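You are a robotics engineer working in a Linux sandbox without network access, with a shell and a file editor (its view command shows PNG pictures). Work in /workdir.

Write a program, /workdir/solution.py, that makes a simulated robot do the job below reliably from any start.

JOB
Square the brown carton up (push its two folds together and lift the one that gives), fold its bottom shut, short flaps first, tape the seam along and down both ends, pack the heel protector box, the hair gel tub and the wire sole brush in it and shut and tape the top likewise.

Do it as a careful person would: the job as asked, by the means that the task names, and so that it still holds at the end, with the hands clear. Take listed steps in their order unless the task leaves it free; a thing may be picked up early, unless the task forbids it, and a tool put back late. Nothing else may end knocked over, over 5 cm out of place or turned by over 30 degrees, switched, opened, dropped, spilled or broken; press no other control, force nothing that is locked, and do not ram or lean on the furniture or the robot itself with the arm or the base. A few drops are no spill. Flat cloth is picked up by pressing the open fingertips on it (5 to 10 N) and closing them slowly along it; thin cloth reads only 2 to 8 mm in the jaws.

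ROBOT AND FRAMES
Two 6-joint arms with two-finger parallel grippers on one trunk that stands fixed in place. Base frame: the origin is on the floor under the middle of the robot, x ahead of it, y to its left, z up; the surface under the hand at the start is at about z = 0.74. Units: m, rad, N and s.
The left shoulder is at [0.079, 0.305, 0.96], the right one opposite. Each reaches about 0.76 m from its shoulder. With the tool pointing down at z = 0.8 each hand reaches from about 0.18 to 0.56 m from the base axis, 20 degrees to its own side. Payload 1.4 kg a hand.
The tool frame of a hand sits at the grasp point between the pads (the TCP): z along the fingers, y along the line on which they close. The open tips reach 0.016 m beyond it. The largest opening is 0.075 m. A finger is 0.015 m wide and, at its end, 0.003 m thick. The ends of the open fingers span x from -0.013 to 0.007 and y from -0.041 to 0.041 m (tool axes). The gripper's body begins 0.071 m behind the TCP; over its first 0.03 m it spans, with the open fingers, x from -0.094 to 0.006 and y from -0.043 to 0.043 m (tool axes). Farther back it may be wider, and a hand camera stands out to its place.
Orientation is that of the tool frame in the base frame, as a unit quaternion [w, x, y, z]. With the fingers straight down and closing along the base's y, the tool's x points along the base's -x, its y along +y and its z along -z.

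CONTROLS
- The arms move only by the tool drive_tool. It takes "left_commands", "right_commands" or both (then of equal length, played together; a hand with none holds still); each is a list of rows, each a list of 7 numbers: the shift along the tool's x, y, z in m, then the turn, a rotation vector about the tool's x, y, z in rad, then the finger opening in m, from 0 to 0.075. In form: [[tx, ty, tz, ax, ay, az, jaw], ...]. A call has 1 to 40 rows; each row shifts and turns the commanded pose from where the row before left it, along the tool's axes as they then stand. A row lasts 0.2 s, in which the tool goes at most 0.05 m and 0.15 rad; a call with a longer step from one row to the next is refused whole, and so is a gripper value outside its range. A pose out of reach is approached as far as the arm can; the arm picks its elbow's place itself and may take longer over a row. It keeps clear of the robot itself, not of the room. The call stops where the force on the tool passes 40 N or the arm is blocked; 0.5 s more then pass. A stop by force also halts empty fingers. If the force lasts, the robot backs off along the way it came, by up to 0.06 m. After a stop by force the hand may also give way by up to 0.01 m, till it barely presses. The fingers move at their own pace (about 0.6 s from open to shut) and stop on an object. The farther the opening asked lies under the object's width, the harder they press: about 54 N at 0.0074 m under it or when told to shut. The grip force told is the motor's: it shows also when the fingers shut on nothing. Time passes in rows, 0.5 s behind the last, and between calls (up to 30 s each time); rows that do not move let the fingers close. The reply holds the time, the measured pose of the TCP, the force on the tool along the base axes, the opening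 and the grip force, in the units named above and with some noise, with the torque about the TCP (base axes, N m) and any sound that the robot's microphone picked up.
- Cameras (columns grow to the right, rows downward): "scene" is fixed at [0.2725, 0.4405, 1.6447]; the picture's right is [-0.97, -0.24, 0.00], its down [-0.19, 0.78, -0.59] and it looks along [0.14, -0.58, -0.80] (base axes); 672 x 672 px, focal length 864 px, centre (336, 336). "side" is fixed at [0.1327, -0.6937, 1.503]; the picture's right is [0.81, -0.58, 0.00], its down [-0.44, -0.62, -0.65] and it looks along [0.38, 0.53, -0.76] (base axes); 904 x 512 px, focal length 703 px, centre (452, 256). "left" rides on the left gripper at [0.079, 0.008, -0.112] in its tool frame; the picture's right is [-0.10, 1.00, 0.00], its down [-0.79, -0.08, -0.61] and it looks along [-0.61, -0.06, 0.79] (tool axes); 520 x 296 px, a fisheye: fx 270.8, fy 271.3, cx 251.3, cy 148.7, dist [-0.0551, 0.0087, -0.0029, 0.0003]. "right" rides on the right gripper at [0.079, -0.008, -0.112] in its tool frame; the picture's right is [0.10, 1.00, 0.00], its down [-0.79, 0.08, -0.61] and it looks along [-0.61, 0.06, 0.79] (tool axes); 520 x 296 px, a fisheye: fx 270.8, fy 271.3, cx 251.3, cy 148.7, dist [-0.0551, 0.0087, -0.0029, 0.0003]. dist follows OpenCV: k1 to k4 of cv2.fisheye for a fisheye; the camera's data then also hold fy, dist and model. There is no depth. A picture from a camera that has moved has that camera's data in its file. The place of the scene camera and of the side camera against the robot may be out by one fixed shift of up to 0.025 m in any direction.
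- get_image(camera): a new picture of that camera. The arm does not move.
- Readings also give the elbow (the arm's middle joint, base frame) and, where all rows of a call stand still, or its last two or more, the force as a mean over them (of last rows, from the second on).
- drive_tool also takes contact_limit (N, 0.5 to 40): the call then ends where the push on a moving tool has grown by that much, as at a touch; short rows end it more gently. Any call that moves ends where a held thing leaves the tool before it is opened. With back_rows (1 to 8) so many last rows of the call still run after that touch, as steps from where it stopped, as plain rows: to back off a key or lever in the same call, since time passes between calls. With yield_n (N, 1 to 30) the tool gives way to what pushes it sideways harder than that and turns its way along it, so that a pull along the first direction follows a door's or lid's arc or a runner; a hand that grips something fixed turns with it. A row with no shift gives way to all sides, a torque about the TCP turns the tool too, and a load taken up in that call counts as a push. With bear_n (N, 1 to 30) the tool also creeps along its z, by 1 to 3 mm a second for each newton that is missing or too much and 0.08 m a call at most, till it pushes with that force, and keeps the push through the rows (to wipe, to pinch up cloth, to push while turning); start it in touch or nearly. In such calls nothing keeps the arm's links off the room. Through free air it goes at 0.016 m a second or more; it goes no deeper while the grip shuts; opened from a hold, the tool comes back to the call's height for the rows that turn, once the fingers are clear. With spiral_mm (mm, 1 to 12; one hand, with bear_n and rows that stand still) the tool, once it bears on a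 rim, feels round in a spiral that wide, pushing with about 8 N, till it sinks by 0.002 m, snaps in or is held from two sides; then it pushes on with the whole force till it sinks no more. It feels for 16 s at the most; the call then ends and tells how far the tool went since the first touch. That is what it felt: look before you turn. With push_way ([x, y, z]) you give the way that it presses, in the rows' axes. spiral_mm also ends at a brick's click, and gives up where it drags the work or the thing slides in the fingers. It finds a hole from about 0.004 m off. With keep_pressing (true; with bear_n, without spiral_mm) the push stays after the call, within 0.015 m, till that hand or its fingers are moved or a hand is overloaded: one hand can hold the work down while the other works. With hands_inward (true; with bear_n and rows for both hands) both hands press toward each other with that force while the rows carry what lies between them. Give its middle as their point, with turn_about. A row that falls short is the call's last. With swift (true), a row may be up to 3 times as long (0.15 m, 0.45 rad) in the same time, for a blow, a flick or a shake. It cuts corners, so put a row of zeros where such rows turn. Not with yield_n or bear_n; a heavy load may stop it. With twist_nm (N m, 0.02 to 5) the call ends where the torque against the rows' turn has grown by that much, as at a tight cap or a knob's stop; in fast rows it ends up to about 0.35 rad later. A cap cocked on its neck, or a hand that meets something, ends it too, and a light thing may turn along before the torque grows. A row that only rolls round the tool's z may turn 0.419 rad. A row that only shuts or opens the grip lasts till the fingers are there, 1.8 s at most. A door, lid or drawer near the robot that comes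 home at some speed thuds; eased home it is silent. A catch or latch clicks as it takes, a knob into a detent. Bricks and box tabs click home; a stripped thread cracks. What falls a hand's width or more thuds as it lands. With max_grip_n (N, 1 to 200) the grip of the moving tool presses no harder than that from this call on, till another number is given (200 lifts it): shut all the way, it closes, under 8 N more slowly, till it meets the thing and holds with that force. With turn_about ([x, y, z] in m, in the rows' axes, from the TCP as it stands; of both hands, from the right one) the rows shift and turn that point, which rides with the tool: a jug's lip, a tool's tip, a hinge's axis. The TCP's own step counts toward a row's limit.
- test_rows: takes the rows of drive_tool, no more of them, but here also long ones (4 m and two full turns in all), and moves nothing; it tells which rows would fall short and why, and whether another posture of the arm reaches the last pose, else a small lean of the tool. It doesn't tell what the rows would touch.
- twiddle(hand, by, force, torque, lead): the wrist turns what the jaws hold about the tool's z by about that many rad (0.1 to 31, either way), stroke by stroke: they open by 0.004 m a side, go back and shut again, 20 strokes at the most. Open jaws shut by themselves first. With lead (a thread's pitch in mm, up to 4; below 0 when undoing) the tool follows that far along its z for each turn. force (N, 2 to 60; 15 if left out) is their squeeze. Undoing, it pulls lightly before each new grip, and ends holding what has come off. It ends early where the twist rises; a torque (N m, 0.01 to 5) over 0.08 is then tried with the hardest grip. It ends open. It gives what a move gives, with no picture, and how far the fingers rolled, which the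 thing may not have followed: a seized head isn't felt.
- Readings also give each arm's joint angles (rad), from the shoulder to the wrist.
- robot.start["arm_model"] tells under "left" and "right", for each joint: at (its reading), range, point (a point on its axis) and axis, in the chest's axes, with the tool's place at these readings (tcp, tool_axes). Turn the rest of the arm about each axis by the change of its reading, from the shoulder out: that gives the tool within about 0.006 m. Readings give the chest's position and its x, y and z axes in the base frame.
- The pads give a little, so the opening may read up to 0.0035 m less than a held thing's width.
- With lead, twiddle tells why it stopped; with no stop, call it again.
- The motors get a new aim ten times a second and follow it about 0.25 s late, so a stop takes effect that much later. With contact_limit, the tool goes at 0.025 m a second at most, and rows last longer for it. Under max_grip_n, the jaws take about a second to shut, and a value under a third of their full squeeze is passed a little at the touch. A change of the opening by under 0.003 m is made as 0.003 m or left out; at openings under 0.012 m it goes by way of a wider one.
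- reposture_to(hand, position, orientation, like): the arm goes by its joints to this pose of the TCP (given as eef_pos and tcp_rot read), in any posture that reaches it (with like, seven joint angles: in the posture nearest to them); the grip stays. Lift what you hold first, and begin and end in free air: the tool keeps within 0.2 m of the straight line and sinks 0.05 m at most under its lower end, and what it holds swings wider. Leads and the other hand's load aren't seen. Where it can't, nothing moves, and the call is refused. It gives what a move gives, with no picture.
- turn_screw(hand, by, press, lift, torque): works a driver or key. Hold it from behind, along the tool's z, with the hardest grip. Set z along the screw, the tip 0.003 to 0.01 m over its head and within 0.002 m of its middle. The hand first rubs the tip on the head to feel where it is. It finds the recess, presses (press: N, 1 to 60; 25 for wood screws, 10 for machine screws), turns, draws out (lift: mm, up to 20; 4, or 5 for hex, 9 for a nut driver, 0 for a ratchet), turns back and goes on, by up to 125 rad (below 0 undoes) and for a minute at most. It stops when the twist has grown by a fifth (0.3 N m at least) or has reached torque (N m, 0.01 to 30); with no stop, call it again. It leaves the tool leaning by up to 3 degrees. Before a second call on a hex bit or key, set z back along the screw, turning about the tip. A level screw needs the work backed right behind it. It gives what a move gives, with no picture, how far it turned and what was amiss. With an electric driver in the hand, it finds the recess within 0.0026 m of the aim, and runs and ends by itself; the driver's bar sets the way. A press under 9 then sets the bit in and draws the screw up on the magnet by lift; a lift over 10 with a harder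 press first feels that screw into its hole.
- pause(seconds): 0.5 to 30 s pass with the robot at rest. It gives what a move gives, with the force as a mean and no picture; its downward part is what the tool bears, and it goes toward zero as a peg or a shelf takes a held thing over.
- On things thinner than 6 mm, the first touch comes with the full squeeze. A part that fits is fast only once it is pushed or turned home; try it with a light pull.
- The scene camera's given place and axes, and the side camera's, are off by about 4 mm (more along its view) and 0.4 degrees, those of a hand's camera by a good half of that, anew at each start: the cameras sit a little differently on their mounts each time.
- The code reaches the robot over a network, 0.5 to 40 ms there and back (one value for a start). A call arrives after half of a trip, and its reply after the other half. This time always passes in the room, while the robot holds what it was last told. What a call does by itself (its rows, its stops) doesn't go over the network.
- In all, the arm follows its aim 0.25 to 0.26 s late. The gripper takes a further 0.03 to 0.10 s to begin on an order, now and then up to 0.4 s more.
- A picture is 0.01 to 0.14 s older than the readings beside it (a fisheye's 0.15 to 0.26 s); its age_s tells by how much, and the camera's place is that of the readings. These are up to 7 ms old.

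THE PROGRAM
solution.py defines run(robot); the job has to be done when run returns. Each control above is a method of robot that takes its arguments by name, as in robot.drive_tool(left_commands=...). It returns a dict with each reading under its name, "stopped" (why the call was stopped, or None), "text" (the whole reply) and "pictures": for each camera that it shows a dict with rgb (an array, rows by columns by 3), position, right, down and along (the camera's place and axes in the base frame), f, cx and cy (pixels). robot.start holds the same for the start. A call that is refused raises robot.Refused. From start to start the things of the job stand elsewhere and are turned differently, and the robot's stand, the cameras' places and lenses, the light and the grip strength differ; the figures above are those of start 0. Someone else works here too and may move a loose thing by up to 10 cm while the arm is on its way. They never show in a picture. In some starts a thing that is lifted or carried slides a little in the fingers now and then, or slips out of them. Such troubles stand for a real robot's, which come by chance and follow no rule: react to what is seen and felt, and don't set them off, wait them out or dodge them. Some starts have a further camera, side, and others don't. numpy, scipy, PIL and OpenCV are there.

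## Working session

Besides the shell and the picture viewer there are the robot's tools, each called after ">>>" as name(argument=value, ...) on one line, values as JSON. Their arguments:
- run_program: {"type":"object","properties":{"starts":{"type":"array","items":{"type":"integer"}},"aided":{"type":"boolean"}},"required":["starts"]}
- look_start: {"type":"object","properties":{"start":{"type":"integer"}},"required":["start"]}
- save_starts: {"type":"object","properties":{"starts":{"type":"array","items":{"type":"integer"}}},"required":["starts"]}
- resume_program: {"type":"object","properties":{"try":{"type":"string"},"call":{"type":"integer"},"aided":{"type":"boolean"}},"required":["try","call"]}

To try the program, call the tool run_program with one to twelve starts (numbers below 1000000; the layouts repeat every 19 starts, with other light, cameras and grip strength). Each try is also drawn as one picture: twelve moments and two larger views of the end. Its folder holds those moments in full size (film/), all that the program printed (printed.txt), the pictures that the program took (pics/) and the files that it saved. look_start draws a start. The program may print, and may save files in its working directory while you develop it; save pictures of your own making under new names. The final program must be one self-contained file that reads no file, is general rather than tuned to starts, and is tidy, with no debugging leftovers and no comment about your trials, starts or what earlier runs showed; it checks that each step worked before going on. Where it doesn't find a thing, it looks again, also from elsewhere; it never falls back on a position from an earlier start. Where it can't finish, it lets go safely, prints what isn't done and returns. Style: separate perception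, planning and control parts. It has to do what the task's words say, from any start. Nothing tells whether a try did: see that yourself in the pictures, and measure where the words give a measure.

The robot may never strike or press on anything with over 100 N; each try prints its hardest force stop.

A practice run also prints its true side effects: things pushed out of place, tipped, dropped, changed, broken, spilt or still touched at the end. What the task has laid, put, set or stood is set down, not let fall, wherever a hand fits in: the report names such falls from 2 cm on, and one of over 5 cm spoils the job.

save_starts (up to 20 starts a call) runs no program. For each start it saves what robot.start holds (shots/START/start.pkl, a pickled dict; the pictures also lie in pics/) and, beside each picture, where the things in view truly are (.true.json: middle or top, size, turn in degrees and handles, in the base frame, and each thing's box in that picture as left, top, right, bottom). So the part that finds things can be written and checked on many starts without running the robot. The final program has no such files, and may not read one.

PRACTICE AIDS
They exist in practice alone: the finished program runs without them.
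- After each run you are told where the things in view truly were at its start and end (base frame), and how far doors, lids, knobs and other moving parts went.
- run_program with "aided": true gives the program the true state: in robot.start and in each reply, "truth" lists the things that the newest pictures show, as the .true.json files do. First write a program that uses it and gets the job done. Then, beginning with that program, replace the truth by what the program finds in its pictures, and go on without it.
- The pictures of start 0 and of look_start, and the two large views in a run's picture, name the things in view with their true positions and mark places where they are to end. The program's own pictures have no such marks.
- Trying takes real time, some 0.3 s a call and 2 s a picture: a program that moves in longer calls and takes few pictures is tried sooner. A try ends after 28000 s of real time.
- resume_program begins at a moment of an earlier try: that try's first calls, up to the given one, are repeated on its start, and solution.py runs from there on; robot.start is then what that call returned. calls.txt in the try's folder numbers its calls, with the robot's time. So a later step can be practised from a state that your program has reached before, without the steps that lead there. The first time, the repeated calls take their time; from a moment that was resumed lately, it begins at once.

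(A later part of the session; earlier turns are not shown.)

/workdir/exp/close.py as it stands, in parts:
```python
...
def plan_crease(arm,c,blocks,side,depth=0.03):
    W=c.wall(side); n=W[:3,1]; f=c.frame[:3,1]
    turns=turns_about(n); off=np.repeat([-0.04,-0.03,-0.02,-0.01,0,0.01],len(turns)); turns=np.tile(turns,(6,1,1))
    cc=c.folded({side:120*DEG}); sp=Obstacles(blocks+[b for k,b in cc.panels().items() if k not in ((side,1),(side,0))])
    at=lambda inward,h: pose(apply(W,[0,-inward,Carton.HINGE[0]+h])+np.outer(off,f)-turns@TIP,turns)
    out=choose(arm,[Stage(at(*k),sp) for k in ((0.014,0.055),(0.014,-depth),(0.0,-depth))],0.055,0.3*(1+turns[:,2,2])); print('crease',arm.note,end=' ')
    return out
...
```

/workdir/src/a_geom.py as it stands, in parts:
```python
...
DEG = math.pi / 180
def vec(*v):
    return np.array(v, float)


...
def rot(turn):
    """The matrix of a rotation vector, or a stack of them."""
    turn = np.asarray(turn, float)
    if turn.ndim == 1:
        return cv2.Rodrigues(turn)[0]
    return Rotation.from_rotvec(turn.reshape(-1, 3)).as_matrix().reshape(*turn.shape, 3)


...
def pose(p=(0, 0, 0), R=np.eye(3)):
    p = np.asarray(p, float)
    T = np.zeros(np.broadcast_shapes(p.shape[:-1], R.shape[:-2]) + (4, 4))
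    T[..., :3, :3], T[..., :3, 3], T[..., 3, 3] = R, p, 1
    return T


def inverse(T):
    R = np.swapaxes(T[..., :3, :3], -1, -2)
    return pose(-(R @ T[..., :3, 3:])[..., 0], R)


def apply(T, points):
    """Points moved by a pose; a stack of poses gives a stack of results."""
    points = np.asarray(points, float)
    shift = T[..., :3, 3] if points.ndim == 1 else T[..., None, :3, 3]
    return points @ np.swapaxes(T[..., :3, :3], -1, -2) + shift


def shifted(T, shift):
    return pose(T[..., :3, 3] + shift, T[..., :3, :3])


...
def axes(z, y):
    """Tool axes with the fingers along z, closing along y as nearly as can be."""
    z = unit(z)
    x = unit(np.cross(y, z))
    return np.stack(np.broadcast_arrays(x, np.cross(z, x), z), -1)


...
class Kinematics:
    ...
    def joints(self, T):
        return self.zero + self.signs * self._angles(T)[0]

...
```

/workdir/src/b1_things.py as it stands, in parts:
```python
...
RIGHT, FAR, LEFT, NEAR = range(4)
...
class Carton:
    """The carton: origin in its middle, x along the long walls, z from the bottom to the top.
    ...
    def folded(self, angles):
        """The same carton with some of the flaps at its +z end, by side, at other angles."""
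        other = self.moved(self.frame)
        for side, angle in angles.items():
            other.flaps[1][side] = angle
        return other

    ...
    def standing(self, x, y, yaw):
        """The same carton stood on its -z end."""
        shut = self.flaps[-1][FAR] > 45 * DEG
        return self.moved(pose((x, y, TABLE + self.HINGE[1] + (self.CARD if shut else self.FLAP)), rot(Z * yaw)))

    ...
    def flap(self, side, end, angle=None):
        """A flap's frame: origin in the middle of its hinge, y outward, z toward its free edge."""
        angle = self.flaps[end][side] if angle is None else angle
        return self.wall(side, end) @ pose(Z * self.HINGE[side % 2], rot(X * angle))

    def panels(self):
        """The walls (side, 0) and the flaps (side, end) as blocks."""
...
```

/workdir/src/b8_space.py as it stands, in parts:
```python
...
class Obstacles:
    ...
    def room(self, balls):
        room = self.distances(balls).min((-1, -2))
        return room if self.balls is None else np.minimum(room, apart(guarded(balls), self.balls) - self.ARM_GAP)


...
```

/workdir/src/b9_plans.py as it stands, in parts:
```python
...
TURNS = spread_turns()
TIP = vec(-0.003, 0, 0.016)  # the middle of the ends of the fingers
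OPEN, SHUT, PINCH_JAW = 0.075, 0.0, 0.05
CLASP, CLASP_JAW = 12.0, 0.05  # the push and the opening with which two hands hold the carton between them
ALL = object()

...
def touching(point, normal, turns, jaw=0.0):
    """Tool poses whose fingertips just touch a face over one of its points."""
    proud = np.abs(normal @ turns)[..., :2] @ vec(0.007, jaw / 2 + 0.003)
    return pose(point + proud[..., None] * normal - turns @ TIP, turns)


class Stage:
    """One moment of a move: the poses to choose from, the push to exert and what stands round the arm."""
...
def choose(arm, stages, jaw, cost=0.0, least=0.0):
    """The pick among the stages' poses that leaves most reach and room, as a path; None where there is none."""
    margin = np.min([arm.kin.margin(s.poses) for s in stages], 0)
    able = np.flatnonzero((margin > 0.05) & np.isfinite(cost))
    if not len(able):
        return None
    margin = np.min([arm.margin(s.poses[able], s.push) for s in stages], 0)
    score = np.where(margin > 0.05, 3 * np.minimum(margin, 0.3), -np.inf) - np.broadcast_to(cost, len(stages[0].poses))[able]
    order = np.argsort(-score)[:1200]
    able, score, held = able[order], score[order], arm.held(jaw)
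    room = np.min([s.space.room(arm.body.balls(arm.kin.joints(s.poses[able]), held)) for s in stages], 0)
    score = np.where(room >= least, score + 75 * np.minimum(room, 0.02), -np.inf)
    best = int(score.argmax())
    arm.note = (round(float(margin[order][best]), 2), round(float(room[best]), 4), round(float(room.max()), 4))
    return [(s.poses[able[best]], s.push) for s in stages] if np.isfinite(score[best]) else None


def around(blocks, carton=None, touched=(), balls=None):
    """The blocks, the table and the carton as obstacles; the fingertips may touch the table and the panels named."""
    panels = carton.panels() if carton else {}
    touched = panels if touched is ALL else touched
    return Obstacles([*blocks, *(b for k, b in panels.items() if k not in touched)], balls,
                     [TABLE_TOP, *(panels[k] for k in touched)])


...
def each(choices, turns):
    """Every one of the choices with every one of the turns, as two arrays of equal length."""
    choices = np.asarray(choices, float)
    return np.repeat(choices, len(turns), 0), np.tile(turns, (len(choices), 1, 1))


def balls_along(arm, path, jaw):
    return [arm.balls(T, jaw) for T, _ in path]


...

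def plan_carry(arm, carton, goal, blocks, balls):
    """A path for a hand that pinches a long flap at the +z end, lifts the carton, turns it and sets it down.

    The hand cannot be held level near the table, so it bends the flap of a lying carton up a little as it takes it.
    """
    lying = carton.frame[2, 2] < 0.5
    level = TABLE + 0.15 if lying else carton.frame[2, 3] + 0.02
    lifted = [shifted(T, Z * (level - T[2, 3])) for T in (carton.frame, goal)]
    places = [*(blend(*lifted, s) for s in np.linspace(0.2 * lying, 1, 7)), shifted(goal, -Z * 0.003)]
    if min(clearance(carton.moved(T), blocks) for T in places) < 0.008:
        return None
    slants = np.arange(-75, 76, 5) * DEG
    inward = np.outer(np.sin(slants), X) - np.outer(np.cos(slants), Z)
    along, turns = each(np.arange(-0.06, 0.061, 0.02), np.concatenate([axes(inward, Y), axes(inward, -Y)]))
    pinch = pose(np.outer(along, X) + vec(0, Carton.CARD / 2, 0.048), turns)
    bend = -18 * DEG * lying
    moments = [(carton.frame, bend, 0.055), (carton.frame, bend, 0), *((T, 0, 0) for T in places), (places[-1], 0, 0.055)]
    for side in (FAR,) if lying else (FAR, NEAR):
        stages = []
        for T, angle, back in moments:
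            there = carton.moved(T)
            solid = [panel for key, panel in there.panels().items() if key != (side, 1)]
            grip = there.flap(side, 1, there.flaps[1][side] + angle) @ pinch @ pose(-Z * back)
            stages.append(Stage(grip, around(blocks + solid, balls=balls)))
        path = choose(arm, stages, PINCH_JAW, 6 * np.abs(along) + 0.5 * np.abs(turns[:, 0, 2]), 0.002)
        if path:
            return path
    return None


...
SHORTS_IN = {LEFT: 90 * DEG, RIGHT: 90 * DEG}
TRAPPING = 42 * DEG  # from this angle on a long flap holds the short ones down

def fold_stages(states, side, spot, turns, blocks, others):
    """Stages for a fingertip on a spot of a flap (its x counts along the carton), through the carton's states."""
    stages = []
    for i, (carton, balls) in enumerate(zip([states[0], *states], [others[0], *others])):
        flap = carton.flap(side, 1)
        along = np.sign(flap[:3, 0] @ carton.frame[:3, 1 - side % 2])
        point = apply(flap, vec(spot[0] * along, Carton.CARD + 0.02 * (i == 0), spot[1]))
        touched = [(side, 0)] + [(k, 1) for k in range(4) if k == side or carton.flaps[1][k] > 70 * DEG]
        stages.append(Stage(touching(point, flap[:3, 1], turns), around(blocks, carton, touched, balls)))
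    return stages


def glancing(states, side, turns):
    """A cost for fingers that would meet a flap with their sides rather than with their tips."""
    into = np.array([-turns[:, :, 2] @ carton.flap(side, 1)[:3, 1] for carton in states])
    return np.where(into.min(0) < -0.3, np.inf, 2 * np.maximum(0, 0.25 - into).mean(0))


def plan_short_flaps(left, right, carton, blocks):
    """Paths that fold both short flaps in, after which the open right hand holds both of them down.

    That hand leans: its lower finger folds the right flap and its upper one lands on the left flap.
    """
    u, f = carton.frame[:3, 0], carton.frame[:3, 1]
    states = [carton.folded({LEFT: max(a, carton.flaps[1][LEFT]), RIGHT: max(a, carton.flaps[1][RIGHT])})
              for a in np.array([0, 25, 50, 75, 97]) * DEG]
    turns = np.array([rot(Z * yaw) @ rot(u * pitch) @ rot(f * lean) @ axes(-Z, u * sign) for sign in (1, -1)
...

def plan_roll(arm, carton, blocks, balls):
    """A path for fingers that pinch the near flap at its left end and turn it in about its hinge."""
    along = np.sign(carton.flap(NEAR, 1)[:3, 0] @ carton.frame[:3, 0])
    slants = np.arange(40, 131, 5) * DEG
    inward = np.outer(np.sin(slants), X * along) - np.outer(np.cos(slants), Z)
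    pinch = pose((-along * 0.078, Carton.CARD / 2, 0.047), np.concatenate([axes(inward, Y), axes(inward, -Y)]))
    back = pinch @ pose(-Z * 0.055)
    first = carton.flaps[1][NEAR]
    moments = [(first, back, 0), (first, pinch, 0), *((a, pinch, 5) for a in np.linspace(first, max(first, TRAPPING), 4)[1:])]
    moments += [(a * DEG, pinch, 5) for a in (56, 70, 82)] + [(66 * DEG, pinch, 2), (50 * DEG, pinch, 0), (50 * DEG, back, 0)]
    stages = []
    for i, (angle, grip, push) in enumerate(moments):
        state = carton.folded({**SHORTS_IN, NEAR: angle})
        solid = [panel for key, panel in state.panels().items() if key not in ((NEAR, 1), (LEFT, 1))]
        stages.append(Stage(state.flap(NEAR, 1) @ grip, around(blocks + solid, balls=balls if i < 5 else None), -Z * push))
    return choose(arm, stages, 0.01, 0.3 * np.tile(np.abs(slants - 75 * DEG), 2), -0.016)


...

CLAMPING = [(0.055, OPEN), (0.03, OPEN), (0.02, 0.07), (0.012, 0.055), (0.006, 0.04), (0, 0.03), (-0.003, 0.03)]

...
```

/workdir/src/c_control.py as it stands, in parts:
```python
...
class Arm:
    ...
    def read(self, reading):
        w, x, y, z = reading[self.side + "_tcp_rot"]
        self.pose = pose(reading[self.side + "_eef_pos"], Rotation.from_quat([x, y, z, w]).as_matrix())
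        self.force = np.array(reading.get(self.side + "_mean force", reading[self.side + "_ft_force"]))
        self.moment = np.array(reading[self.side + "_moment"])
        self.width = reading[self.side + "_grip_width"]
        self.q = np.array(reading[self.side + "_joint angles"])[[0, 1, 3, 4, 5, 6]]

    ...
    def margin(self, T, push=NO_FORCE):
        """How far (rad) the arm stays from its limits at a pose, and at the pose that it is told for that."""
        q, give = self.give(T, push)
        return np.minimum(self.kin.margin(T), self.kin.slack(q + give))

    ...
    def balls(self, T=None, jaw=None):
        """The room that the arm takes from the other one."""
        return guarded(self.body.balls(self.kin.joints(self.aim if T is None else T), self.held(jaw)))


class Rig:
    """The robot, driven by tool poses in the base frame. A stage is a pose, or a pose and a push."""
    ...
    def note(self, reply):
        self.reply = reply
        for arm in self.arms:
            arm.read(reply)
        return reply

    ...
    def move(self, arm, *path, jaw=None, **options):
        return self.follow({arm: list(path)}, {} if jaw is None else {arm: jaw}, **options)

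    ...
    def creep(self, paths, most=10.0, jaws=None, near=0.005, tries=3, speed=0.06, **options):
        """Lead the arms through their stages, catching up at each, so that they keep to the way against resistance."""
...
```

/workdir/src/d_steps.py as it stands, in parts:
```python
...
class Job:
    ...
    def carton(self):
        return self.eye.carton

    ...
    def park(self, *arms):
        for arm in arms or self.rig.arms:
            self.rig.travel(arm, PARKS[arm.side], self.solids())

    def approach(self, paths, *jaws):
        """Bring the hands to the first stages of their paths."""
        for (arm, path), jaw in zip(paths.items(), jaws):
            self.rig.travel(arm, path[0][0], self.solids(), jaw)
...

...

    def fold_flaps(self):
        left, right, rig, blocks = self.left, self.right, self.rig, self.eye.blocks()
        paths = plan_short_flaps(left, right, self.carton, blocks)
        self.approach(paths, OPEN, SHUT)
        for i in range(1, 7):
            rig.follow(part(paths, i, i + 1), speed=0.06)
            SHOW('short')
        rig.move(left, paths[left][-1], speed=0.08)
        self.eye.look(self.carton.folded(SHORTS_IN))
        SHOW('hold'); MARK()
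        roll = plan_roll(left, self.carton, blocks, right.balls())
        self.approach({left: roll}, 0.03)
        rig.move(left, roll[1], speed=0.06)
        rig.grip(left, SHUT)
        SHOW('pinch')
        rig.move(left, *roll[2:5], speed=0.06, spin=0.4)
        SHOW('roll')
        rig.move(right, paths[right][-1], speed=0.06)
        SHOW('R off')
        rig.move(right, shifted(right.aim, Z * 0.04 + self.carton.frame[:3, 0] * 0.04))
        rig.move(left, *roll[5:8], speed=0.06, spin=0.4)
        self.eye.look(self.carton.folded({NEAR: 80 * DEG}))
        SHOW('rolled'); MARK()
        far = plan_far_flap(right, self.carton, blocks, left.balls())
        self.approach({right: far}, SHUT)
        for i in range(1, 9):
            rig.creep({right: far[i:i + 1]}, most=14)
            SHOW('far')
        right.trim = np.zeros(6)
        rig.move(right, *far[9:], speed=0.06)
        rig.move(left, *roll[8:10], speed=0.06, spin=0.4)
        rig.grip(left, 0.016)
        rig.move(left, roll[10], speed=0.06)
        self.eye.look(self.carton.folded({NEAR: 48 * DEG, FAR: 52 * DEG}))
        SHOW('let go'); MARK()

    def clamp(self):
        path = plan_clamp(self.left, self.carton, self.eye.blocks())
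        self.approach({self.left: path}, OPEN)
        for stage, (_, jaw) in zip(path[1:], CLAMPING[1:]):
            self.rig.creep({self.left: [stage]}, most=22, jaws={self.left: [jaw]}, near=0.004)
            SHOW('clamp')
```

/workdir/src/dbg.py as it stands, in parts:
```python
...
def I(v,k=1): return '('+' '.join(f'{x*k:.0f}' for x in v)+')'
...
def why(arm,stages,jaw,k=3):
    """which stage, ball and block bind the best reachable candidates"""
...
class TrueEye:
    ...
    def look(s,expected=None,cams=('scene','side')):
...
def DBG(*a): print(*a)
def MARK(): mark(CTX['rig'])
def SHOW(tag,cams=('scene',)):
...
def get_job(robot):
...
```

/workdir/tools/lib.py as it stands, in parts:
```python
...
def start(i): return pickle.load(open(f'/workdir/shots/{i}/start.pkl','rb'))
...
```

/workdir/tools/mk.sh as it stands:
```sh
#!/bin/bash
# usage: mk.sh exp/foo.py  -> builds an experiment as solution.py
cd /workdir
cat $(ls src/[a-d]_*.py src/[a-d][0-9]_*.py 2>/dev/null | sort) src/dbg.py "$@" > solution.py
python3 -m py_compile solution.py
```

```bash
cd /workdir
python3 - <<'E'
import re
s=open('src/b9_plans.py').read()
s=s.replace("CLASP, CLASP_JAW = 12.0, 0.05  # the push and the opening with which two hands hold the carton between them\n","")
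old=s[s.index("    slants = np.arange(-75, 76, 5) * DEG\n"):s.index("    bend = -18 * DEG * lying")]
s=s.replace(old,"    along, pinch = pinches(np.arange(-0.06, 0.061, 0.02))\n")
s=s.replace("6 * np.abs(along) + 0.5 * np.abs(turns[:, 0, 2]), 0.002)","6 * np.abs(along) + 0.5 * np.abs(pinch[:, 0, 2]), 0.002)")
s=s.replace('''def plan_carry(''','''def pinches(offsets):
    """Ways to pinch a flap over its free edge, in the flap's frame, and how far along the edge each of them is."""
    slants = np.arange(-75, 76, 5) * DEG
    inward = np.outer(np.sin(slants), X) - np.outer(np.cos(slants), Z)
    along, turns = each(offsets, np.concatenate([axes(inward, Y), axes(inward, -Y)]))
    return along, pose(np.outer(along, X) + vec(0, Carton.CARD / 2, 0.048), turns)


def plan_carry(''')
old=s[s.index("def plan_short_flaps"):s.index("def plan_roll")]
new='''def plan_crease(left, right, carton, blocks):
    """Paths that fold the left flap in so far that it stays, while the right hand holds the far flap.

    With the far wall held, the push on that flap squares the sleeve, and the flap then keeps it square.
    """
    states = [carton.folded({LEFT: a}) for a in np.linspace(carton.flaps[1][LEFT], 125 * DEG, 9)]
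    stages = fold_stages(states, LEFT, (0.018, 0.048), TURNS, blocks, [None] * len(states))
    stages.append(Stage(stages[-1].poses @ pose(-Z * 0.11), around(blocks, states[5], [(LEFT, 1)])))
    paths = {left: choose(left, stages, SHUT, glancing(states, LEFT, TURNS))}
    if paths[left] is None:
        return None
    along, pinch = pinches([-0.08, -0.06, -0.04, 0.04, 0.06, 0.08])
    solid = [panel for key, panel in carton.panels().items() if key != (FAR, 1)]
    grip = carton.flap(FAR, 1) @ pinch
    busy = around(blocks + solid, balls=np.vstack(balls_along(left, paths[left], SHUT)[::2]))
    stages = [Stage(grip @ pose(-Z * 0.055), busy), Stage(grip, busy), Stage(grip, busy, -Z * 6)]
    paths[right] = choose(right, stages, 0.03, 0.5 * np.abs(pinch[:, 0, 2]))
    return None if paths[right] is None else paths


def plan_right_flap(arm, carton, blocks, balls):
    """A path for open fingers that fold the right flap in and then hold both short flaps down.

    The hand leans: its lower finger folds the right flap and its upper one lands on the left flap.
    """
    u, f = carton.frame[:3, 0], carton.frame[:3, 1]
    states = [carton.folded({RIGHT: max(a, carton.flaps[1][RIGHT])}) for a in np.array([0, 25, 50, 75, 97]) * DEG]
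    turns = np.array([rot(Z * yaw) @ rot(u * pitch) @ rot(f * lean) @ axes(-Z, u * sign) for sign in (1, -1)
                      for yaw in np.array([-12, 0, 12]) * DEG for pitch in np.arange(-40, 41, 5) * DEG
                      for lean in np.array([20, 25, 30]) * DEG])
    aside, turns = each([-0.01, 0, 0.01, 0.02], turns)
    lower = turns[:, :, 1] * np.sign(turns[:, :, 1] @ u)[:, None] * (OPEN / 2 + 0.002)

    def hand_at(point):
        return pose(point + np.outer(aside, f) - turns @ TIP, turns)

    stages = [Stage(hand_at(apply(state.flap(RIGHT, 1), (0, Carton.CARD + off, 0.047)) - lower),
                    around(blocks, state, [(RIGHT, 1), (LEFT, 1)], balls))
              for state, off in zip([states[0], *states], [0.02] + [0.002] * 5)]
    holding = hand_at(apply(carton.frame, (-0.047, 0, Carton.HINGE[0])) + lower)
    held = carton.folded({LEFT: 95 * DEG, RIGHT: 125 * DEG})
    for state, back in ((held, 0), (held.folded({NEAR: TRAPPING}), 0), (held.folded({NEAR: TRAPPING}), 0.075)):
        stages.append(Stage(holding @ pose(-Z * back), around(blocks, state, [(LEFT, 1), (RIGHT, 1)], balls)))
    return choose(arm, stages, OPEN, 10 * np.abs(aside), -0.004)


'''
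s=s.replace(old,new)
s=s.replace("def plan_roll(arm, carton, blocks, balls):","def plan_roll(arm, carton, blocks):").replace("around(blocks + solid, balls=balls if i < 5 else None), -Z * push))","around(blocks + solid), -Z * push))").replace("for i, (angle, grip, push) in enumerate(moments):","for angle, grip, push in moments:")
open('src/b9_plans.py','w').write(s)
E
mkdir -p tmp; cat > tmp/t.py <<'E'
exec(open('/workdir/tools/lib.py').read())
import time
class Rb: start=start(15)
rig=Rig(Rb); L,R=rig.arms
for x,y,yaw in ((0.40,-0.22,-56),(0.40,-0.16,-56),(0.42,-0.2,-70),(0.38,-0.24,-50)):
    c=Carton(np.eye(4),6*DEG).standing(x,y,yaw*DEG); t=time.time()
    p=plan_crease(L,R,c,[]); print(x,y,yaw,'crease',p is not None,L.note,getattr(R,'note',0))
    if p:
        for a in p: T=c.frame[:3,:3].T@p[a][1][0][:3,:3]; print('   ',a.side,'z',I(T[:,2],100),'x',I(T[:,0],100),I(apply(inverse(c.frame),p[a][1][0][:3,3]),1000))
    c=c.folded({LEFT:72*DEG}); c.skew=0.03
    r=plan_roll(L,c,[]); print('  roll',r is not None,L.note)
    b=np.vstack(balls_along(L,r,0.004)[1:5:3]); q=plan_right_flap(R,c,[],b); print('  right',q is not None,R.note,round(time.time()-t,1))
    if q:
        for a,pp in ((L,r),(R,q)): T=c.frame[:3,:3].T@pp[1][0][:3,:3]; print('   ',a.side,'z',I(T[:,2],100),'x',I(T[:,0],100))
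E
cat tools/lib.py; python3 tmp/t.py
```

```text
import glob as _g
for _f in sorted(_g.glob('/workdir/src/[a-d]*_*.py'))+['/workdir/src/dbg.py']:
    exec(compile(open(_f).read(),_f,'exec'))
def start(i): return pickle.load(open(f'/workdir/shots/{i}/start.pkl','rb'))
_s=start(0)
KIN={s:Kinematics(_s['arm_model'][s],np.array(_s['chest position'])) for s in SIDES}
BODY={s:Body(KIN[s]) for s in SIDES}
0.4 -0.22 -56 crease True (1.09, 0.0185, 0.0185) (0.12, 0.0132, 0.0132)
    left z (69 16 -71) x (-70 -13 -71) (-120 16 101)
    right z (26 -0 -97) x (97 0 26) (87 66 96)
  roll True (0.3, -0.0056, -0.0024)
  right True (0.33, -0.0033, -0.001) 0.4
    left z (94 -0 -34) x (-34 -0 -94)
    right z (-34 47 -81) x (-0 -87 -50)
0.4 -0.16 -56 crease True (1.11, 0.0185, 0.0185) (0.06, 0.0019, 0.0019)
    left z (69 16 -71) x (-70 -13 -71) (-120 16 101)
    right z (34 -0 -94) x (94 -0 34) (87 66 96)
  roll True (0.26, -0.0066, -0.0034)
  right True (0.34, -0.0024, 0.0001) 0.4
    left z (91 -0 -42) x (-42 0 -91)
    right z (-34 40 -85) x (0 -91 -42)
0.42 -0.2 -70 crease False (1.1, 0.0189, 0.0189) (0.34, -0.0024, 0.0001)
  roll True (0.3, -0.0033, -0.0024)
  right True (0.21, 0.0001, 0.0001) 0.3
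    left z (98 -0 -17) x (-17 0 -98)
    right z (-34 24 -91) x (0 -97 -26)
0.38 -0.24 -50 crease True (0.6, 0.0176, 0.0176) (0.17, 0.0019, 0.0019)
    left z (57 16 -81) x (-82 -4 -58) (-119 16 104)
    right z (34 0 -94) x (-94 0 -34) (87 66 96)
  roll True (0.28, -0.0056, -0.0025)
  right True (0.22, -0.0033, -0.001) 0.3
    left z (94 -0 -34) x (-34 0 -94)
    right z (-34 47 -81) x (-0 -87 -50)
```

```bash
cd /workdir; cat > tmp/t.py <<'E'
exec(open('/workdir/tools/lib.py').read())
import time
class Rb: start=start(15)
rig=Rig(Rb); L,R=rig.arms
def plan_roll2(arm, carton, blocks, side):
    along = np.sign(carton.flap(side, 1)[:3, 0] @ carton.frame[:3, 0])
    slants = np.arange(40, 131, 5) * DEG
    inward = np.outer(np.sin(slants), X * along) - np.outer(np.cos(slants), Z)
    pinch = pose((-along * 0.078, Carton.CARD / 2, 0.047), np.concatenate([axes(inward, Y), axes(inward, -Y)]))
    back = pinch @ pose(-Z * 0.055)
    first = carton.flaps[1][side]
    moments = [(first, back, 0), (first, pinch, 0), *((a, pinch, 5) for a in np.linspace(first, max(first, TRAPPING), 4)[1:])]
    moments += [(a * DEG, pinch, 5) for a in (56, 70, 82)] + [(66 * DEG, pinch, 2), (50 * DEG, pinch, 0), (50 * DEG, back, 0)]
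    stages = []
    for i,(angle, grip, push) in enumerate(moments):
        state = carton.folded({**(SHORTS_IN if i>1 else {}), side: angle})
        solid = [panel for key, panel in state.panels().items() if key not in ((side, 1), (LEFT, 1))]
        stages.append(Stage(state.flap(side, 1) @ grip, around(blocks + solid), -Z * push))
    out=choose(arm, stages, 0.01, 0.3 * np.tile(np.abs(slants - 75 * DEG), 2), -0.016)
    if out is None: why(arm,stages,0.01,1)
    return out
def show(a,p,c):
    T=c.frame[:3,:3].T@p[1][0][:3,:3]; return f"z{I(T[:,2],100)} x{I(T[:,0],100)}"
for x,y,yaw in ((0.40,-0.22,-56),(0.40,-0.16,-56),(0.42,-0.2,-70),(0.38,-0.24,-50),(0.42,-0.24,-56)):
    c=Carton(np.eye(4),6*DEG).standing(x,y,yaw*DEG); t=time.time()
    r=plan_roll2(L,c,[],FAR); print(x,y,yaw,'roll',r and (L.note,show(L,r,c)))
    if not r: continue
    b=L.balls(r[1][0],0.004)
    states = [c.folded({LEFT: a}) for a in np.linspace(0, 122 * DEG, 9)]
    for off in (0.015,0,-0.01):
        stages = fold_stages(states, LEFT, (off, 0.048), TURNS, [], [b] * len(states))
        p=choose(R, stages, SHUT, glancing(states, LEFT, TURNS),-0.02); print('   crease',off,p and (R.note,show(R,p,c)))
    c=c.folded({LEFT:72*DEG}); c.skew=0.03
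    b=np.vstack(balls_along(L,r,0.004)[1:5:3]); q=plan_right_flap(R,c,[],b); print('   right',q and (R.note,show(R,q,c)))
E
python3 tmp/t.py
```

```text
0.4 -0.22 -56 roll ((0.28, -0.0082, -0.0082), 'z(97 0 -26) x(-26 0 -97)')
   crease 0.015 ((0.66, -0.0001, -0.0001), 'z(-25 38 -89) x(-89 -45 6)')
   crease 0 ((0.37, -0.0022, -0.0022), 'z(-28 13 -95) x(-96 5 29)')
   crease -0.01 ((0.35, -0.0017, -0.0017), 'z(-28 13 -95) x(-87 -45 19)')
   right ((0.33, -0.0033, -0.001), 'z(-34 47 -81) x(-0 -87 -50)')
0.4 -0.16 -56 roll ((0.3, -0.014, -0.0082), 'z(87 0 -50) x(-50 0 -87)')
   crease 0.015 ((0.72, -0.0062, -0.0062), 'z(-25 38 -89) x(-96 -23 17)')
   crease 0 ((0.28, -0.0057, -0.0057), 'z(78 54 -31) x(53 -84 -15)')
   crease -0.01 ((0.28, -0.0057, -0.0057), 'z(78 54 -31) x(53 -84 -15)')
   right ((0.34, -0.0024, 0.0001), 'z(-34 40 -85) x(0 -91 -42)')
0.42 -0.2 -70 roll ((0.22, -0.0082, -0.0082), 'z(97 -0 -26) x(-26 0 -97)')
   crease 0.015 ((0.79, -0.0007, -0.0007), 'z(-19 41 -89) x(-78 -62 -12)')
   crease 0 ((0.55, -0.004, -0.004), 'z(-22 22 -95) x(-96 -19 18)')
   crease -0.01 ((0.53, -0.0044, -0.0044), 'z(-22 22 -95) x(-76 -65 3)')
   right ((0.21, 0.0001, 0.0001), 'z(-34 24 -91) x(0 -97 -26)')
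0.38 -0.24 -50 roll ((0.37, -0.0082, -0.0082), 'z(97 0 -26) x(-26 0 -97)')
   crease 0.015 ((0.63, -0.001, -0.001), 'z(-21 40 -89) x(-83 -56 -6)')
   crease 0 ((0.36, -0.0003, -0.0003), 'z(-26 16 -95) x(-96 -11 25)')
   crease -0.01 ((0.35, -0.0012, -0.0012), 'z(-26 16 -95) x(-80 -58 12)')
   right ((0.22, -0.0033, -0.001), 'z(-34 47 -81) x(-0 -87 -50)')
0.42 -0.24 -56 roll ((0.36, -0.0082, -0.0082), 'z(97 0 -26) x(-26 0 -97)')
   crease 0.015 ((0.62, -0.0001, -0.0001), 'z(-25 38 -89) x(-89 -45 6)')
   crease 0 ((0.33, -0.0022, -0.0022), 'z(-28 13 -95) x(-96 5 29)')
   crease -0.01 ((0.31, -0.0017, -0.0017), 'z(-28 13 -95) x(-87 -45 19)')
   right ((0.24, -0.0033, -0.0024), 'z(-34 47 -81) x(-0 -87 -50)')
```

```bash
cd /workdir; cat >> tmp/t.py <<'E'
print('-----')
c=Carton(np.eye(4),6*DEG).standing(0.40,-0.22,-56*DEG)
r=plan_roll2(L,c,[],FAR); b=L.balls(r[1][0],0.004)
states = [c.folded({LEFT: a}) for a in np.linspace(0, 122 * DEG, 9)]
for off in (0.015,-0.01,-0.03):
    stages = fold_stages(states, LEFT, (off, 0.048), TURNS, [], [b] * len(states)); print(off); why(R,stages,SHUT,2)
along,pinch=pinches([-0.06,-0.03,0,0.03,0.06]); solid=[p for k,p in c.panels().items() if k!=(FAR,1)]
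grip=c.flap(FAR,1)@pinch; m=L.margin(grip,-Z*6); res=[]
for i in np.flatnonzero(m>0.15)[::2]:
    if around(solid).room(L.body.balls(L.kin.joints(grip[i]),L.held(0.03)))<0.003: continue
    stages = fold_stages(states, LEFT, (0.01, 0.048), TURNS[::2], [], [L.balls(grip[i],0.004)] * len(states))
    p=choose(R, stages, SHUT, glancing(states, LEFT, TURNS[::2]),-0.02)
    if p: res.append((R.note[1],I(apply(inverse(c.frame),grip[i][:3,3]),1000),show(L,[0,(grip[i],)],c),show(R,p,c),round(m[i],2)))
for x in sorted(res)[::-1][:5]: print(x)
E
python3 tmp/t.py | sed -n '/-----/,$p'
```

```text
-----
0.015
 z (0 45 -89) x (-71 63 32) rooms (6 19 21 25 27 27 20 11 8 8) ball,block 31 12 (11)
 z (4 59 -81) x (-96 -20 -19) rooms (6 17 25 27 29 24 17 13 9 5) ball,block 16 5 (5)
-0.01
 z (-13 57 -81) x (-97 -25 -2) rooms (7 25 25 25 27 20 13 10 10 6) ball,block 17 5 (6)
 z (-13 57 -81) x (-99 -4 13) rooms (12 25 24 25 24 16 8 3 4 4) ball,block 21 9 (3)
-0.03
 z (-32 32 -89) x (-90 19 39) rooms (4 19 18 20 23 17 9 5 5 4) ball,block 17 5 (4)
 z (-29 51 -81) x (-94 -30 15) rooms (4 22 21 22 23 17 10 6 6 6) ball,block 31 12 (10)
(-0.0011, '(-23 66 96)', 'z(71 -0 -71) x(-71 -0 -71)', 'z(74 49 -45) x(21 -81 -54)', np.float64(0.67))
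(-0.002, '(-53 66 96)', 'z(57 0 -82) x(-82 -0 -57)', 'z(59 56 -59) x(53 -81 -24)', np.float64(0.48))
(-0.0021, '(-53 66 96)', 'z(71 -0 -71) x(-71 -0 -71)', 'z(87 39 -31) x(-27 -15 -95)', np.float64(0.92))
(-0.0044, '(7 66 96)', 'z(87 0 -50) x(-50 0 -87)', 'z(78 54 -31) x(29 -75 -60)', np.float64(0.96))
(-0.0044, '(7 66 96)', 'z(77 -0 -64) x(-64 -0 -77)', 'z(78 54 -31) x(29 -75 -60)', np.float64(0.59))
```

```bash
cd /workdir; python3 - <<'E'
s=open('src/b9_plans.py').read()
old=s[s.index("def fold_stages"):s.index("CLAMPING = ")]
new='''def plan_roll(arm, carton, blocks):
    """A path for fingers that pinch the far flap at its left end and turn it in about its hinge."""
    along = np.sign(carton.flap(FAR, 1)[:3, 0] @ carton.frame[:3, 0])
    slants = np.arange(40, 131, 5) * DEG
    inward = np.outer(np.sin(slants), X * along) - np.outer(np.cos(slants), Z)
    pinch = pose((-along * 0.078, Carton.CARD / 2, 0.047), np.concatenate([axes(inward, Y), axes(inward, -Y)]))
    back = pinch @ pose(-Z * 0.055)
    first = carton.flaps[1][FAR]
    moments = [(first, back, 0), (first, pinch, 0), *((a, pinch, 5) for a in np.linspace(first, max(first, TRAPPING), 4))]
    moments += [(a * DEG, pinch, 5) for a in (56, 70, 82)] + [(66 * DEG, pinch, 2), (50 * DEG, pinch, 0), (50 * DEG, back, 0)]
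    stages = []
    for angle, grip, push in moments:
        state = carton.folded({**SHORTS_IN, FAR: angle})
        solid = [panel for key, panel in state.panels().items() if key not in ((FAR, 1), (LEFT, 1))]
        stages.append(Stage(state.flap(FAR, 1) @ grip, around(blocks + solid), -Z * push))
    return choose(arm, stages, 0.01, 0.3 * np.tile(np.abs(slants - 75 * DEG), 2), -0.016)


def plan_fold(arm, carton, side, angle, spot, blocks, balls):
    """A path for a fingertip that folds a flap in by a spot on it (x along the carton) and then leaves it."""
    states = [carton.folded({side: a}) for a in np.linspace(carton.flaps[1][side], angle, 9)]
    stages = []
    for state, off in zip([states[0], *states], [0.014] + [0] * 9):
        flap = state.flap(side, 1)
        along = np.sign(flap[:3, 0] @ carton.frame[:3, 1 - side % 2])
        point = apply(flap, vec(spot[0] * along, Carton.CARD + off, spot[1]))
        touched = [(side, 0)] + [(k, 1) for k in range(4) if k == side or state.flaps[1][k] > 70 * DEG]
        stages.append(Stage(touching(point, flap[:3, 1], TURNS), around(blocks, state, touched, balls)))
    stages = [Stage(stages[0].poses @ pose(-Z * 0.035), stages[0].space), *stages,
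              stages[-4], Stage(shifted(stages[-4].poses, Z * 0.04), stages[-4].space)]
    into = np.array([-TURNS[:, :, 2] @ state.flap(side, 1)[:3, 1] for state in states])
    glancing = np.where(into.min(0) < -0.1, np.inf, 2 * np.maximum(0, 0.25 - into).mean(0))
    return choose(arm, stages, SHUT, glancing, -0.002)


def plan_right_flap(arm, carton, blocks, balls):
    """A path for open fingers that fold the right flap in and then hold both short flaps down.

    The hand leans: its lower finger folds the right flap and its upper one lands on the left flap.
    """
    u, f = carton.frame[:3, 0], carton.frame[:3, 1]
    states = [carton.folded({RIGHT: max(a, carton.flaps[1][RIGHT])}) for a in np.array([0, 25, 50, 75, 97]) * DEG]
    turns = np.array([rot(Z * yaw) @ rot(u * pitch) @ rot(f * lean) @ axes(-Z, u * sign) for sign in (1, -1)
                      for yaw in np.array([-12, 0, 12]) * DEG for pitch in np.arange(-40, 41, 5) * DEG
                      for lean in np.array([20, 25, 30]) * DEG])
    aside, turns = each([-0.02, -0.01, 0, 0.01, 0.02], turns)
    lower = turns[:, :, 1] * np.sign(turns[:, :, 1] @ u)[:, None] * (OPEN / 2 + 0.002)

    def hand_at(point):
        return pose(point + np.outer(aside, f) - turns @ TIP, turns)

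    stages = [Stage(hand_at(apply(state.flap(RIGHT, 1), (0, Carton.CARD + off, 0.047)) - lower),
                    around(blocks, state, [(RIGHT, 1), (LEFT, 1)], balls))
              for state, off in zip([states[0], *states], [0.02] + [0.002] * 5)]
    holding = hand_at(apply(carton.frame, (-0.047, 0, Carton.HINGE[0])) + lower)
    held = carton.folded({LEFT: 95 * DEG, RIGHT: 125 * DEG})
    for state, back in ((held, 0), (held.folded({FAR: TRAPPING}), 0), (held.folded({FAR: TRAPPING}), 0.075)):
        stages.append(Stage(holding @ pose(-Z * back), around(blocks, state, [(LEFT, 1), (RIGHT, 1)], balls)))
    return choose(arm, stages, OPEN, 10 * np.abs(aside), -0.004)


'''
s=s.replace(old,new)
open('src/b9_plans.py','w').write(s)
s=open('src/d_steps.py').read()
old=s[s.index("    def fold_flaps"):s.index("    def clamp")]
new='''    def fold_flaps(self):
        left, right, rig, blocks = self.left, self.right, self.rig, self.eye.blocks()
        roll = plan_roll(left, self.carton, blocks)
        self.approach({left: roll}, 0.03)
        rig.move(left, roll[1], speed=0.06)
        rig.grip(left, SHUT)
        rig.move(left, roll[2])
        self.eye.look()
        SHOW('pinch'); MARK()
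        crease = plan_fold(right, self.carton, LEFT, 125 * DEG, (0.01, 0.048), blocks, left.balls())
        DBG(right.note)
        self.approach({right: crease}, SHUT)
        rig.move(right, *crease[1:3], speed=0.06)
        for stage in crease[3:11]:
            rig.creep({right: [stage], left: [roll[2]]}, most=10, tries=2)
            SHOW('crease')
        right.trim = np.zeros(6)
        rig.move(right, *crease[11:], speed=0.08)
        self.eye.look(self.carton.folded({LEFT: 70 * DEG}))
        SHOW('creased'); MARK()
        hold = plan_right_flap(right, self.carton, blocks, np.vstack(balls_along(left, roll[2:6:3], 0.004)))
        DBG(right.note)
        self.approach({right: hold}, OPEN)
        for stage in hold[1:7]:
            rig.creep({right: [stage], left: [roll[2]]}, most=10, tries=2)
            SHOW('short')
        left.trim = np.zeros(6)
        rig.move(left, *roll[3:6], speed=0.06, spin=0.4)
        SHOW('roll')
        right.trim = np.zeros(6)
        rig.move(right, hold[-1], speed=0.06)
        SHOW('R off')
        rig.move(right, shifted(right.aim, Z * 0.04 + self.carton.frame[:3, 0] * 0.04))
        rig.move(left, *roll[6:9], speed=0.06, spin=0.4)
        self.eye.look(self.carton.folded({**SHORTS_IN, FAR: 80 * DEG}))
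        SHOW('rolled'); MARK()
        near = plan_fold(right, self.carton, NEAR, 90 * DEG, (0.02, 0.05), blocks, left.balls())
        DBG(right.note)
        self.approach({right: near}, SHUT)
        rig.move(right, *near[1:3], speed=0.06)
        for stage in near[3:11]:
            rig.creep({right: [stage]}, most=14)
            SHOW('near')
        right.trim = np.zeros(6)
        rig.move(right, *near[11:], speed=0.06)
        rig.move(left, *roll[9:11], speed=0.06, spin=0.4)
        rig.grip(left, 0.016)
        rig.move(left, roll[11], speed=0.06)
        self.eye.look(self.carton.folded({FAR: 48 * DEG, NEAR: 52 * DEG}))
        SHOW('let go'); MARK()

'''
s=s.replace(old,new)
open('src/d_steps.py','w').write(s)
E
cat > tmp/t.py <<'E'
exec(open('/workdir/tools/lib.py').read())
import time
class Rb: start=start(15)
rig=Rig(Rb); L,R=rig.arms
def show(a,p,c):
    T=c.frame[:3,:3].T@p[1][0][:3,:3]; return f"z{I(T[:,2],100)} x{I(T[:,0],100)}"
for x,y,yaw in ((0.40,-0.22,-56),(0.40,-0.16,-56),(0.42,-0.2,-70),(0.38,-0.24,-50),(0.42,-0.24,-56)):
    c=Carton(np.eye(4),6*DEG).standing(x,y,yaw*DEG); t=time.time()
    r=plan_roll(L,c,[]); print(x,y,yaw,'roll',r and (L.note,show(L,r,c)))
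    p=plan_fold(R,c,LEFT,125*DEG,(0.01,0.048),[],L.balls(r[2][0],0.004)); print('   crease',p and (R.note,show(R,p,c)))
    c=c.folded({LEFT:72*DEG}); c.skew=0.03
    b=np.vstack(balls_along(L,r[2:6:3],0.004)); q=plan_right_flap(R,c,[],b); print('   right',q and (R.note,show(R,q,c)))
    p=plan_fold(R,c.folded({**SHORTS_IN,FAR:80*DEG}),NEAR,90*DEG,(0.02,0.05),[],L.balls(r[8][0],0.004)); print('   near',p and (R.note,show(R,p,c)))
E
python3 tmp/t.py
```

```text
0.4 -0.22 -56 roll ((0.28, -0.0082, -0.0082), 'z(97 0 -26) x(-26 0 -97)')
   crease None
   right ((0.41, -0.0006, 0.0016), 'z(-34 54 -77) x(-0 -82 -57)')
   near ((0.37, 0.0271, 0.0361), 'z(46 37 -81) x(-79 59 -17)')
0.4 -0.16 -56 roll ((0.3, -0.014, -0.0082), 'z(87 0 -50) x(-50 0 -87)')
   crease None
   right ((0.57, -0.0006, 0.0016), 'z(-34 54 -77) x(-0 -82 -57)')
   near ((0.63, 0.0236, 0.036), 'z(40 59 -71) x(-40 -59 -71)')
0.42 -0.2 -70 roll ((0.22, -0.0082, -0.0082), 'z(97 -0 -26) x(-26 0 -97)')
   crease None
   right ((0.68, -0.0005, 0.0016), 'z(-34 54 -77) x(-0 -82 -57)')
   near ((0.74, 0.0282, 0.0361), 'z(-28 65 -71) x(-19 -76 -62)')
0.38 -0.24 -50 roll ((0.37, -0.0082, -0.0082), 'z(97 0 -26) x(-26 0 -97)')
   crease None
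   right ((0.41, 0.0006, 0.0016), 'z(-24 53 -81) x(-18 -85 -50)')
   near ((0.53, 0.0273, 0.0361), 'z(31 64 -71) x(20 -77 -61)')
0.42 -0.24 -56 roll ((0.36, -0.0082, -0.0082), 'z(97 0 -26) x(-26 0 -97)')
   crease None
   right ((0.34, -0.0006, 0.0016), 'z(-34 54 -77) x(-0 -82 -57)')
   near ((0.44, 0.0322, 0.0361), 'z(13 80 -59) x(70 -49 -52)')
```

```bash
cd /workdir; cat > tmp/t.py <<'E'
exec(open('/workdir/tools/lib.py').read())
import time
class Rb: start=start(15)
rig=Rig(Rb); L,R=rig.arms
_ch=choose
def choose(arm,stages,jaw,cost=0.0,least=0.0):
    out=_ch(arm,stages,jaw,cost,least)
    if out is None:
        ok=np.isfinite(np.broadcast_to(cost,len(stages[0].poses)))
        why(arm,[Stage(s.poses[ok],s.space,s.push) for s in stages],jaw,4)
    return out
for x,y,yaw in ((0.40,-0.22,-56),):
    c=Carton(np.eye(4),6*DEG).standing(x,y,yaw*DEG); t=time.time()
    r=plan_roll(L,c,[])
    for off in (0.01,-0.01):
        p=plan_fold(R,c,LEFT,125*DEG,(off,0.048),[],L.balls(r[2][0],0.004)); print('   crease',p and (R.note))
E
python3 tmp/t.py
```

```text
 z (42 17 -89) x (-89 29 -36) rooms (16 -8 -0 11 18 27 25 14 3 -6 -7 14 38) ball,block 31 12 (24)
 z (49 33 -81) x (-82 -16 -55) rooms (18 -6 1 11 20 28 22 11 -1 -9 -9 11 42) ball,block 21 9 (-9)
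 z (26 17 -95) x (-70 71 -7) rooms (13 -9 -1 9 20 30 31 18 7 -1 -3 18 41) ball,block 31 12 (20)
 z (45 0 -89) x (-63 71 -32) rooms (9 -8 -2 1 8 17 23 11 1 -8 -10 11 30) ball,block 21 9 (-10)
   crease None
 z (8 14 -99) x (-71 70 4) rooms (14 -5 3 14 25 32 28 23 9 -1 -6 23 35) ball,block 21 9 (-6)
 z (8 14 -99) x (-87 50 -0) rooms (13 -7 -0 9 20 31 30 24 12 2 -2 24 37) ball,block 31 12 (21)
 z (16 0 -99) x (-49 87 -8) rooms (5 -7 -1 4 9 17 25 21 11 0 -8 21 24) ball,block 18 9 (-8)
 z (93 -17 -31) x (-27 -91 -32) rooms (26 2 5 11 16 7 -1 -5 -6 -6 -9 -5 1) ball,block 30 11 (-9)
   crease None
```

```bash
cd /workdir; python3 - <<'E'
s=open('src/b9_plans.py').read()
s=s.replace('''def plan_fold(arm, carton, side, angle, spot, blocks, balls):
    """A path for a fingertip that folds a flap in by a spot on it (x along the carton) and then leaves it."""''','''def plan_fold(arm, carton, side, angle, spots, blocks, balls):
    """A path for a fingertip that folds a flap in and then leaves it.

    On the way the tip slides from one spot to another, each given along the hinge and from the hinge.
    """''')
s=s.replace('''    for state, off in zip([states[0], *states], [0.014] + [0] * 9):
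''','''    for state, spot, off in zip([states[0], *states], [spots[0], *np.linspace(*spots, 9)], [0.014] + [0] * 9):
''')
s=s.replace("order = np.argsort(-score)[:1200]","order = np.argsort(-score)[:2000]")
open('src/b9_plans.py','w').write(s)
E
cat > tmp/t.py <<'E'
exec(open('/workdir/tools/lib.py').read())
import time
class Rb: start=start(15)
rig=Rig(Rb); L,R=rig.arms
def show(a,p,c):
    T=c.frame[:3,:3].T@p[1][0][:3,:3]; return f"z{I(T[:,2],100)} x{I(T[:,0],100)}"
for x,y,yaw in ((0.40,-0.22,-56),(0.40,-0.16,-56),(0.42,-0.2,-70),(0.38,-0.24,-50)):
    c=Carton(np.eye(4),6*DEG).standing(x,y,yaw*DEG); t=time.time()
    r=plan_roll(L,c,[])
    for sp in (((-0.01,0.05),(0.02,0.036)),((0.0,0.05),(0.03,0.036)),((-0.02,0.05),(0.03,0.036))):
        p=plan_fold(R,c,LEFT,122*DEG,sp,[],L.balls(r[2][0],0.004)); print(x,y,yaw,sp,'crease',p and (R.note,show(R,p,c)))
E
python3 tmp/t.py
```

```text
0.4 -0.22 -56 ((-0.01, 0.05), (0.02, 0.036)) crease ((0.49, 0.0077, 0.0077), 'z(1 31 -95) x(-98 -18 -7)')
0.4 -0.22 -56 ((0.0, 0.05), (0.03, 0.036)) crease ((0.67, 0.0065, 0.0065), 'z(9 44 -89) x(-89 -37 -28)')
0.4 -0.22 -56 ((-0.02, 0.05), (0.03, 0.036)) crease ((0.49, 0.0137, 0.0137), 'z(1 31 -95) x(-98 -18 -7)')
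0.4 -0.16 -56 ((-0.01, 0.05), (0.02, 0.036)) crease ((0.84, -0.0002, 0.0002), 'z(-0 59 -81) x(-33 -77 -55)')
0.4 -0.16 -56 ((0.0, 0.05), (0.03, 0.036)) crease ((0.7, 0.0015, 0.0015), 'z(6 70 -71) x(-4 -71 -71)')
0.4 -0.16 -56 ((-0.02, 0.05), (0.03, 0.036)) crease ((0.37, 0.0017, 0.0017), 'z(1 31 -95) x(-100 7 1)')
0.42 -0.2 -70 ((-0.01, 0.05), (0.02, 0.036)) crease ((0.5, 0.0096, 0.0096), 'z(-7 30 -95) x(-91 -41 -7)')
0.42 -0.2 -70 ((0.0, 0.05), (0.03, 0.036)) crease ((0.69, 0.0064, 0.0064), 'z(-2 45 -89) x(-77 -58 -28)')
0.42 -0.2 -70 ((-0.02, 0.05), (0.03, 0.036)) crease ((0.51, 0.0132, 0.0132), 'z(-7 30 -95) x(-98 -18 1)')
0.38 -0.24 -50 ((-0.01, 0.05), (0.02, 0.036)) crease ((0.46, 0.0089, 0.0089), 'z(4 31 -95) x(-94 -32 -14)')
0.38 -0.24 -50 ((0.0, 0.05), (0.03, 0.036)) crease ((0.61, 0.0087, 0.0087), 'z(-4 45 -89) x(-82 -52 -23)')
0.38 -0.24 -50 ((-0.02, 0.05), (0.03, 0.036)) crease ((0.45, 0.013, 0.013), 'z(4 31 -95) x(-99 -8 -7)')
```

```bash
cd /workdir; sed -i 's/LEFT, 125 \* DEG, (0.01, 0.048), blocks/LEFT, 122 * DEG, [(-0.02, 0.05), (0.03, 0.036)], blocks/; s/NEAR, 90 \* DEG, (0.02, 0.05), blocks/NEAR, 90 * DEG, [(0.02, 0.05)] * 2, blocks/' src/d_steps.py
cat > exp/j2.py <<'E'
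def run(robot):
    j=get_job(robot); c=j.eye.look()
    j.fold_flaps(); j.park(j.right); j.clamp(); MARK()
E
tools/mk.sh exp/j2.py; ls runs | tail -3
```

```text
049_start0
050_start0
051_start0
```

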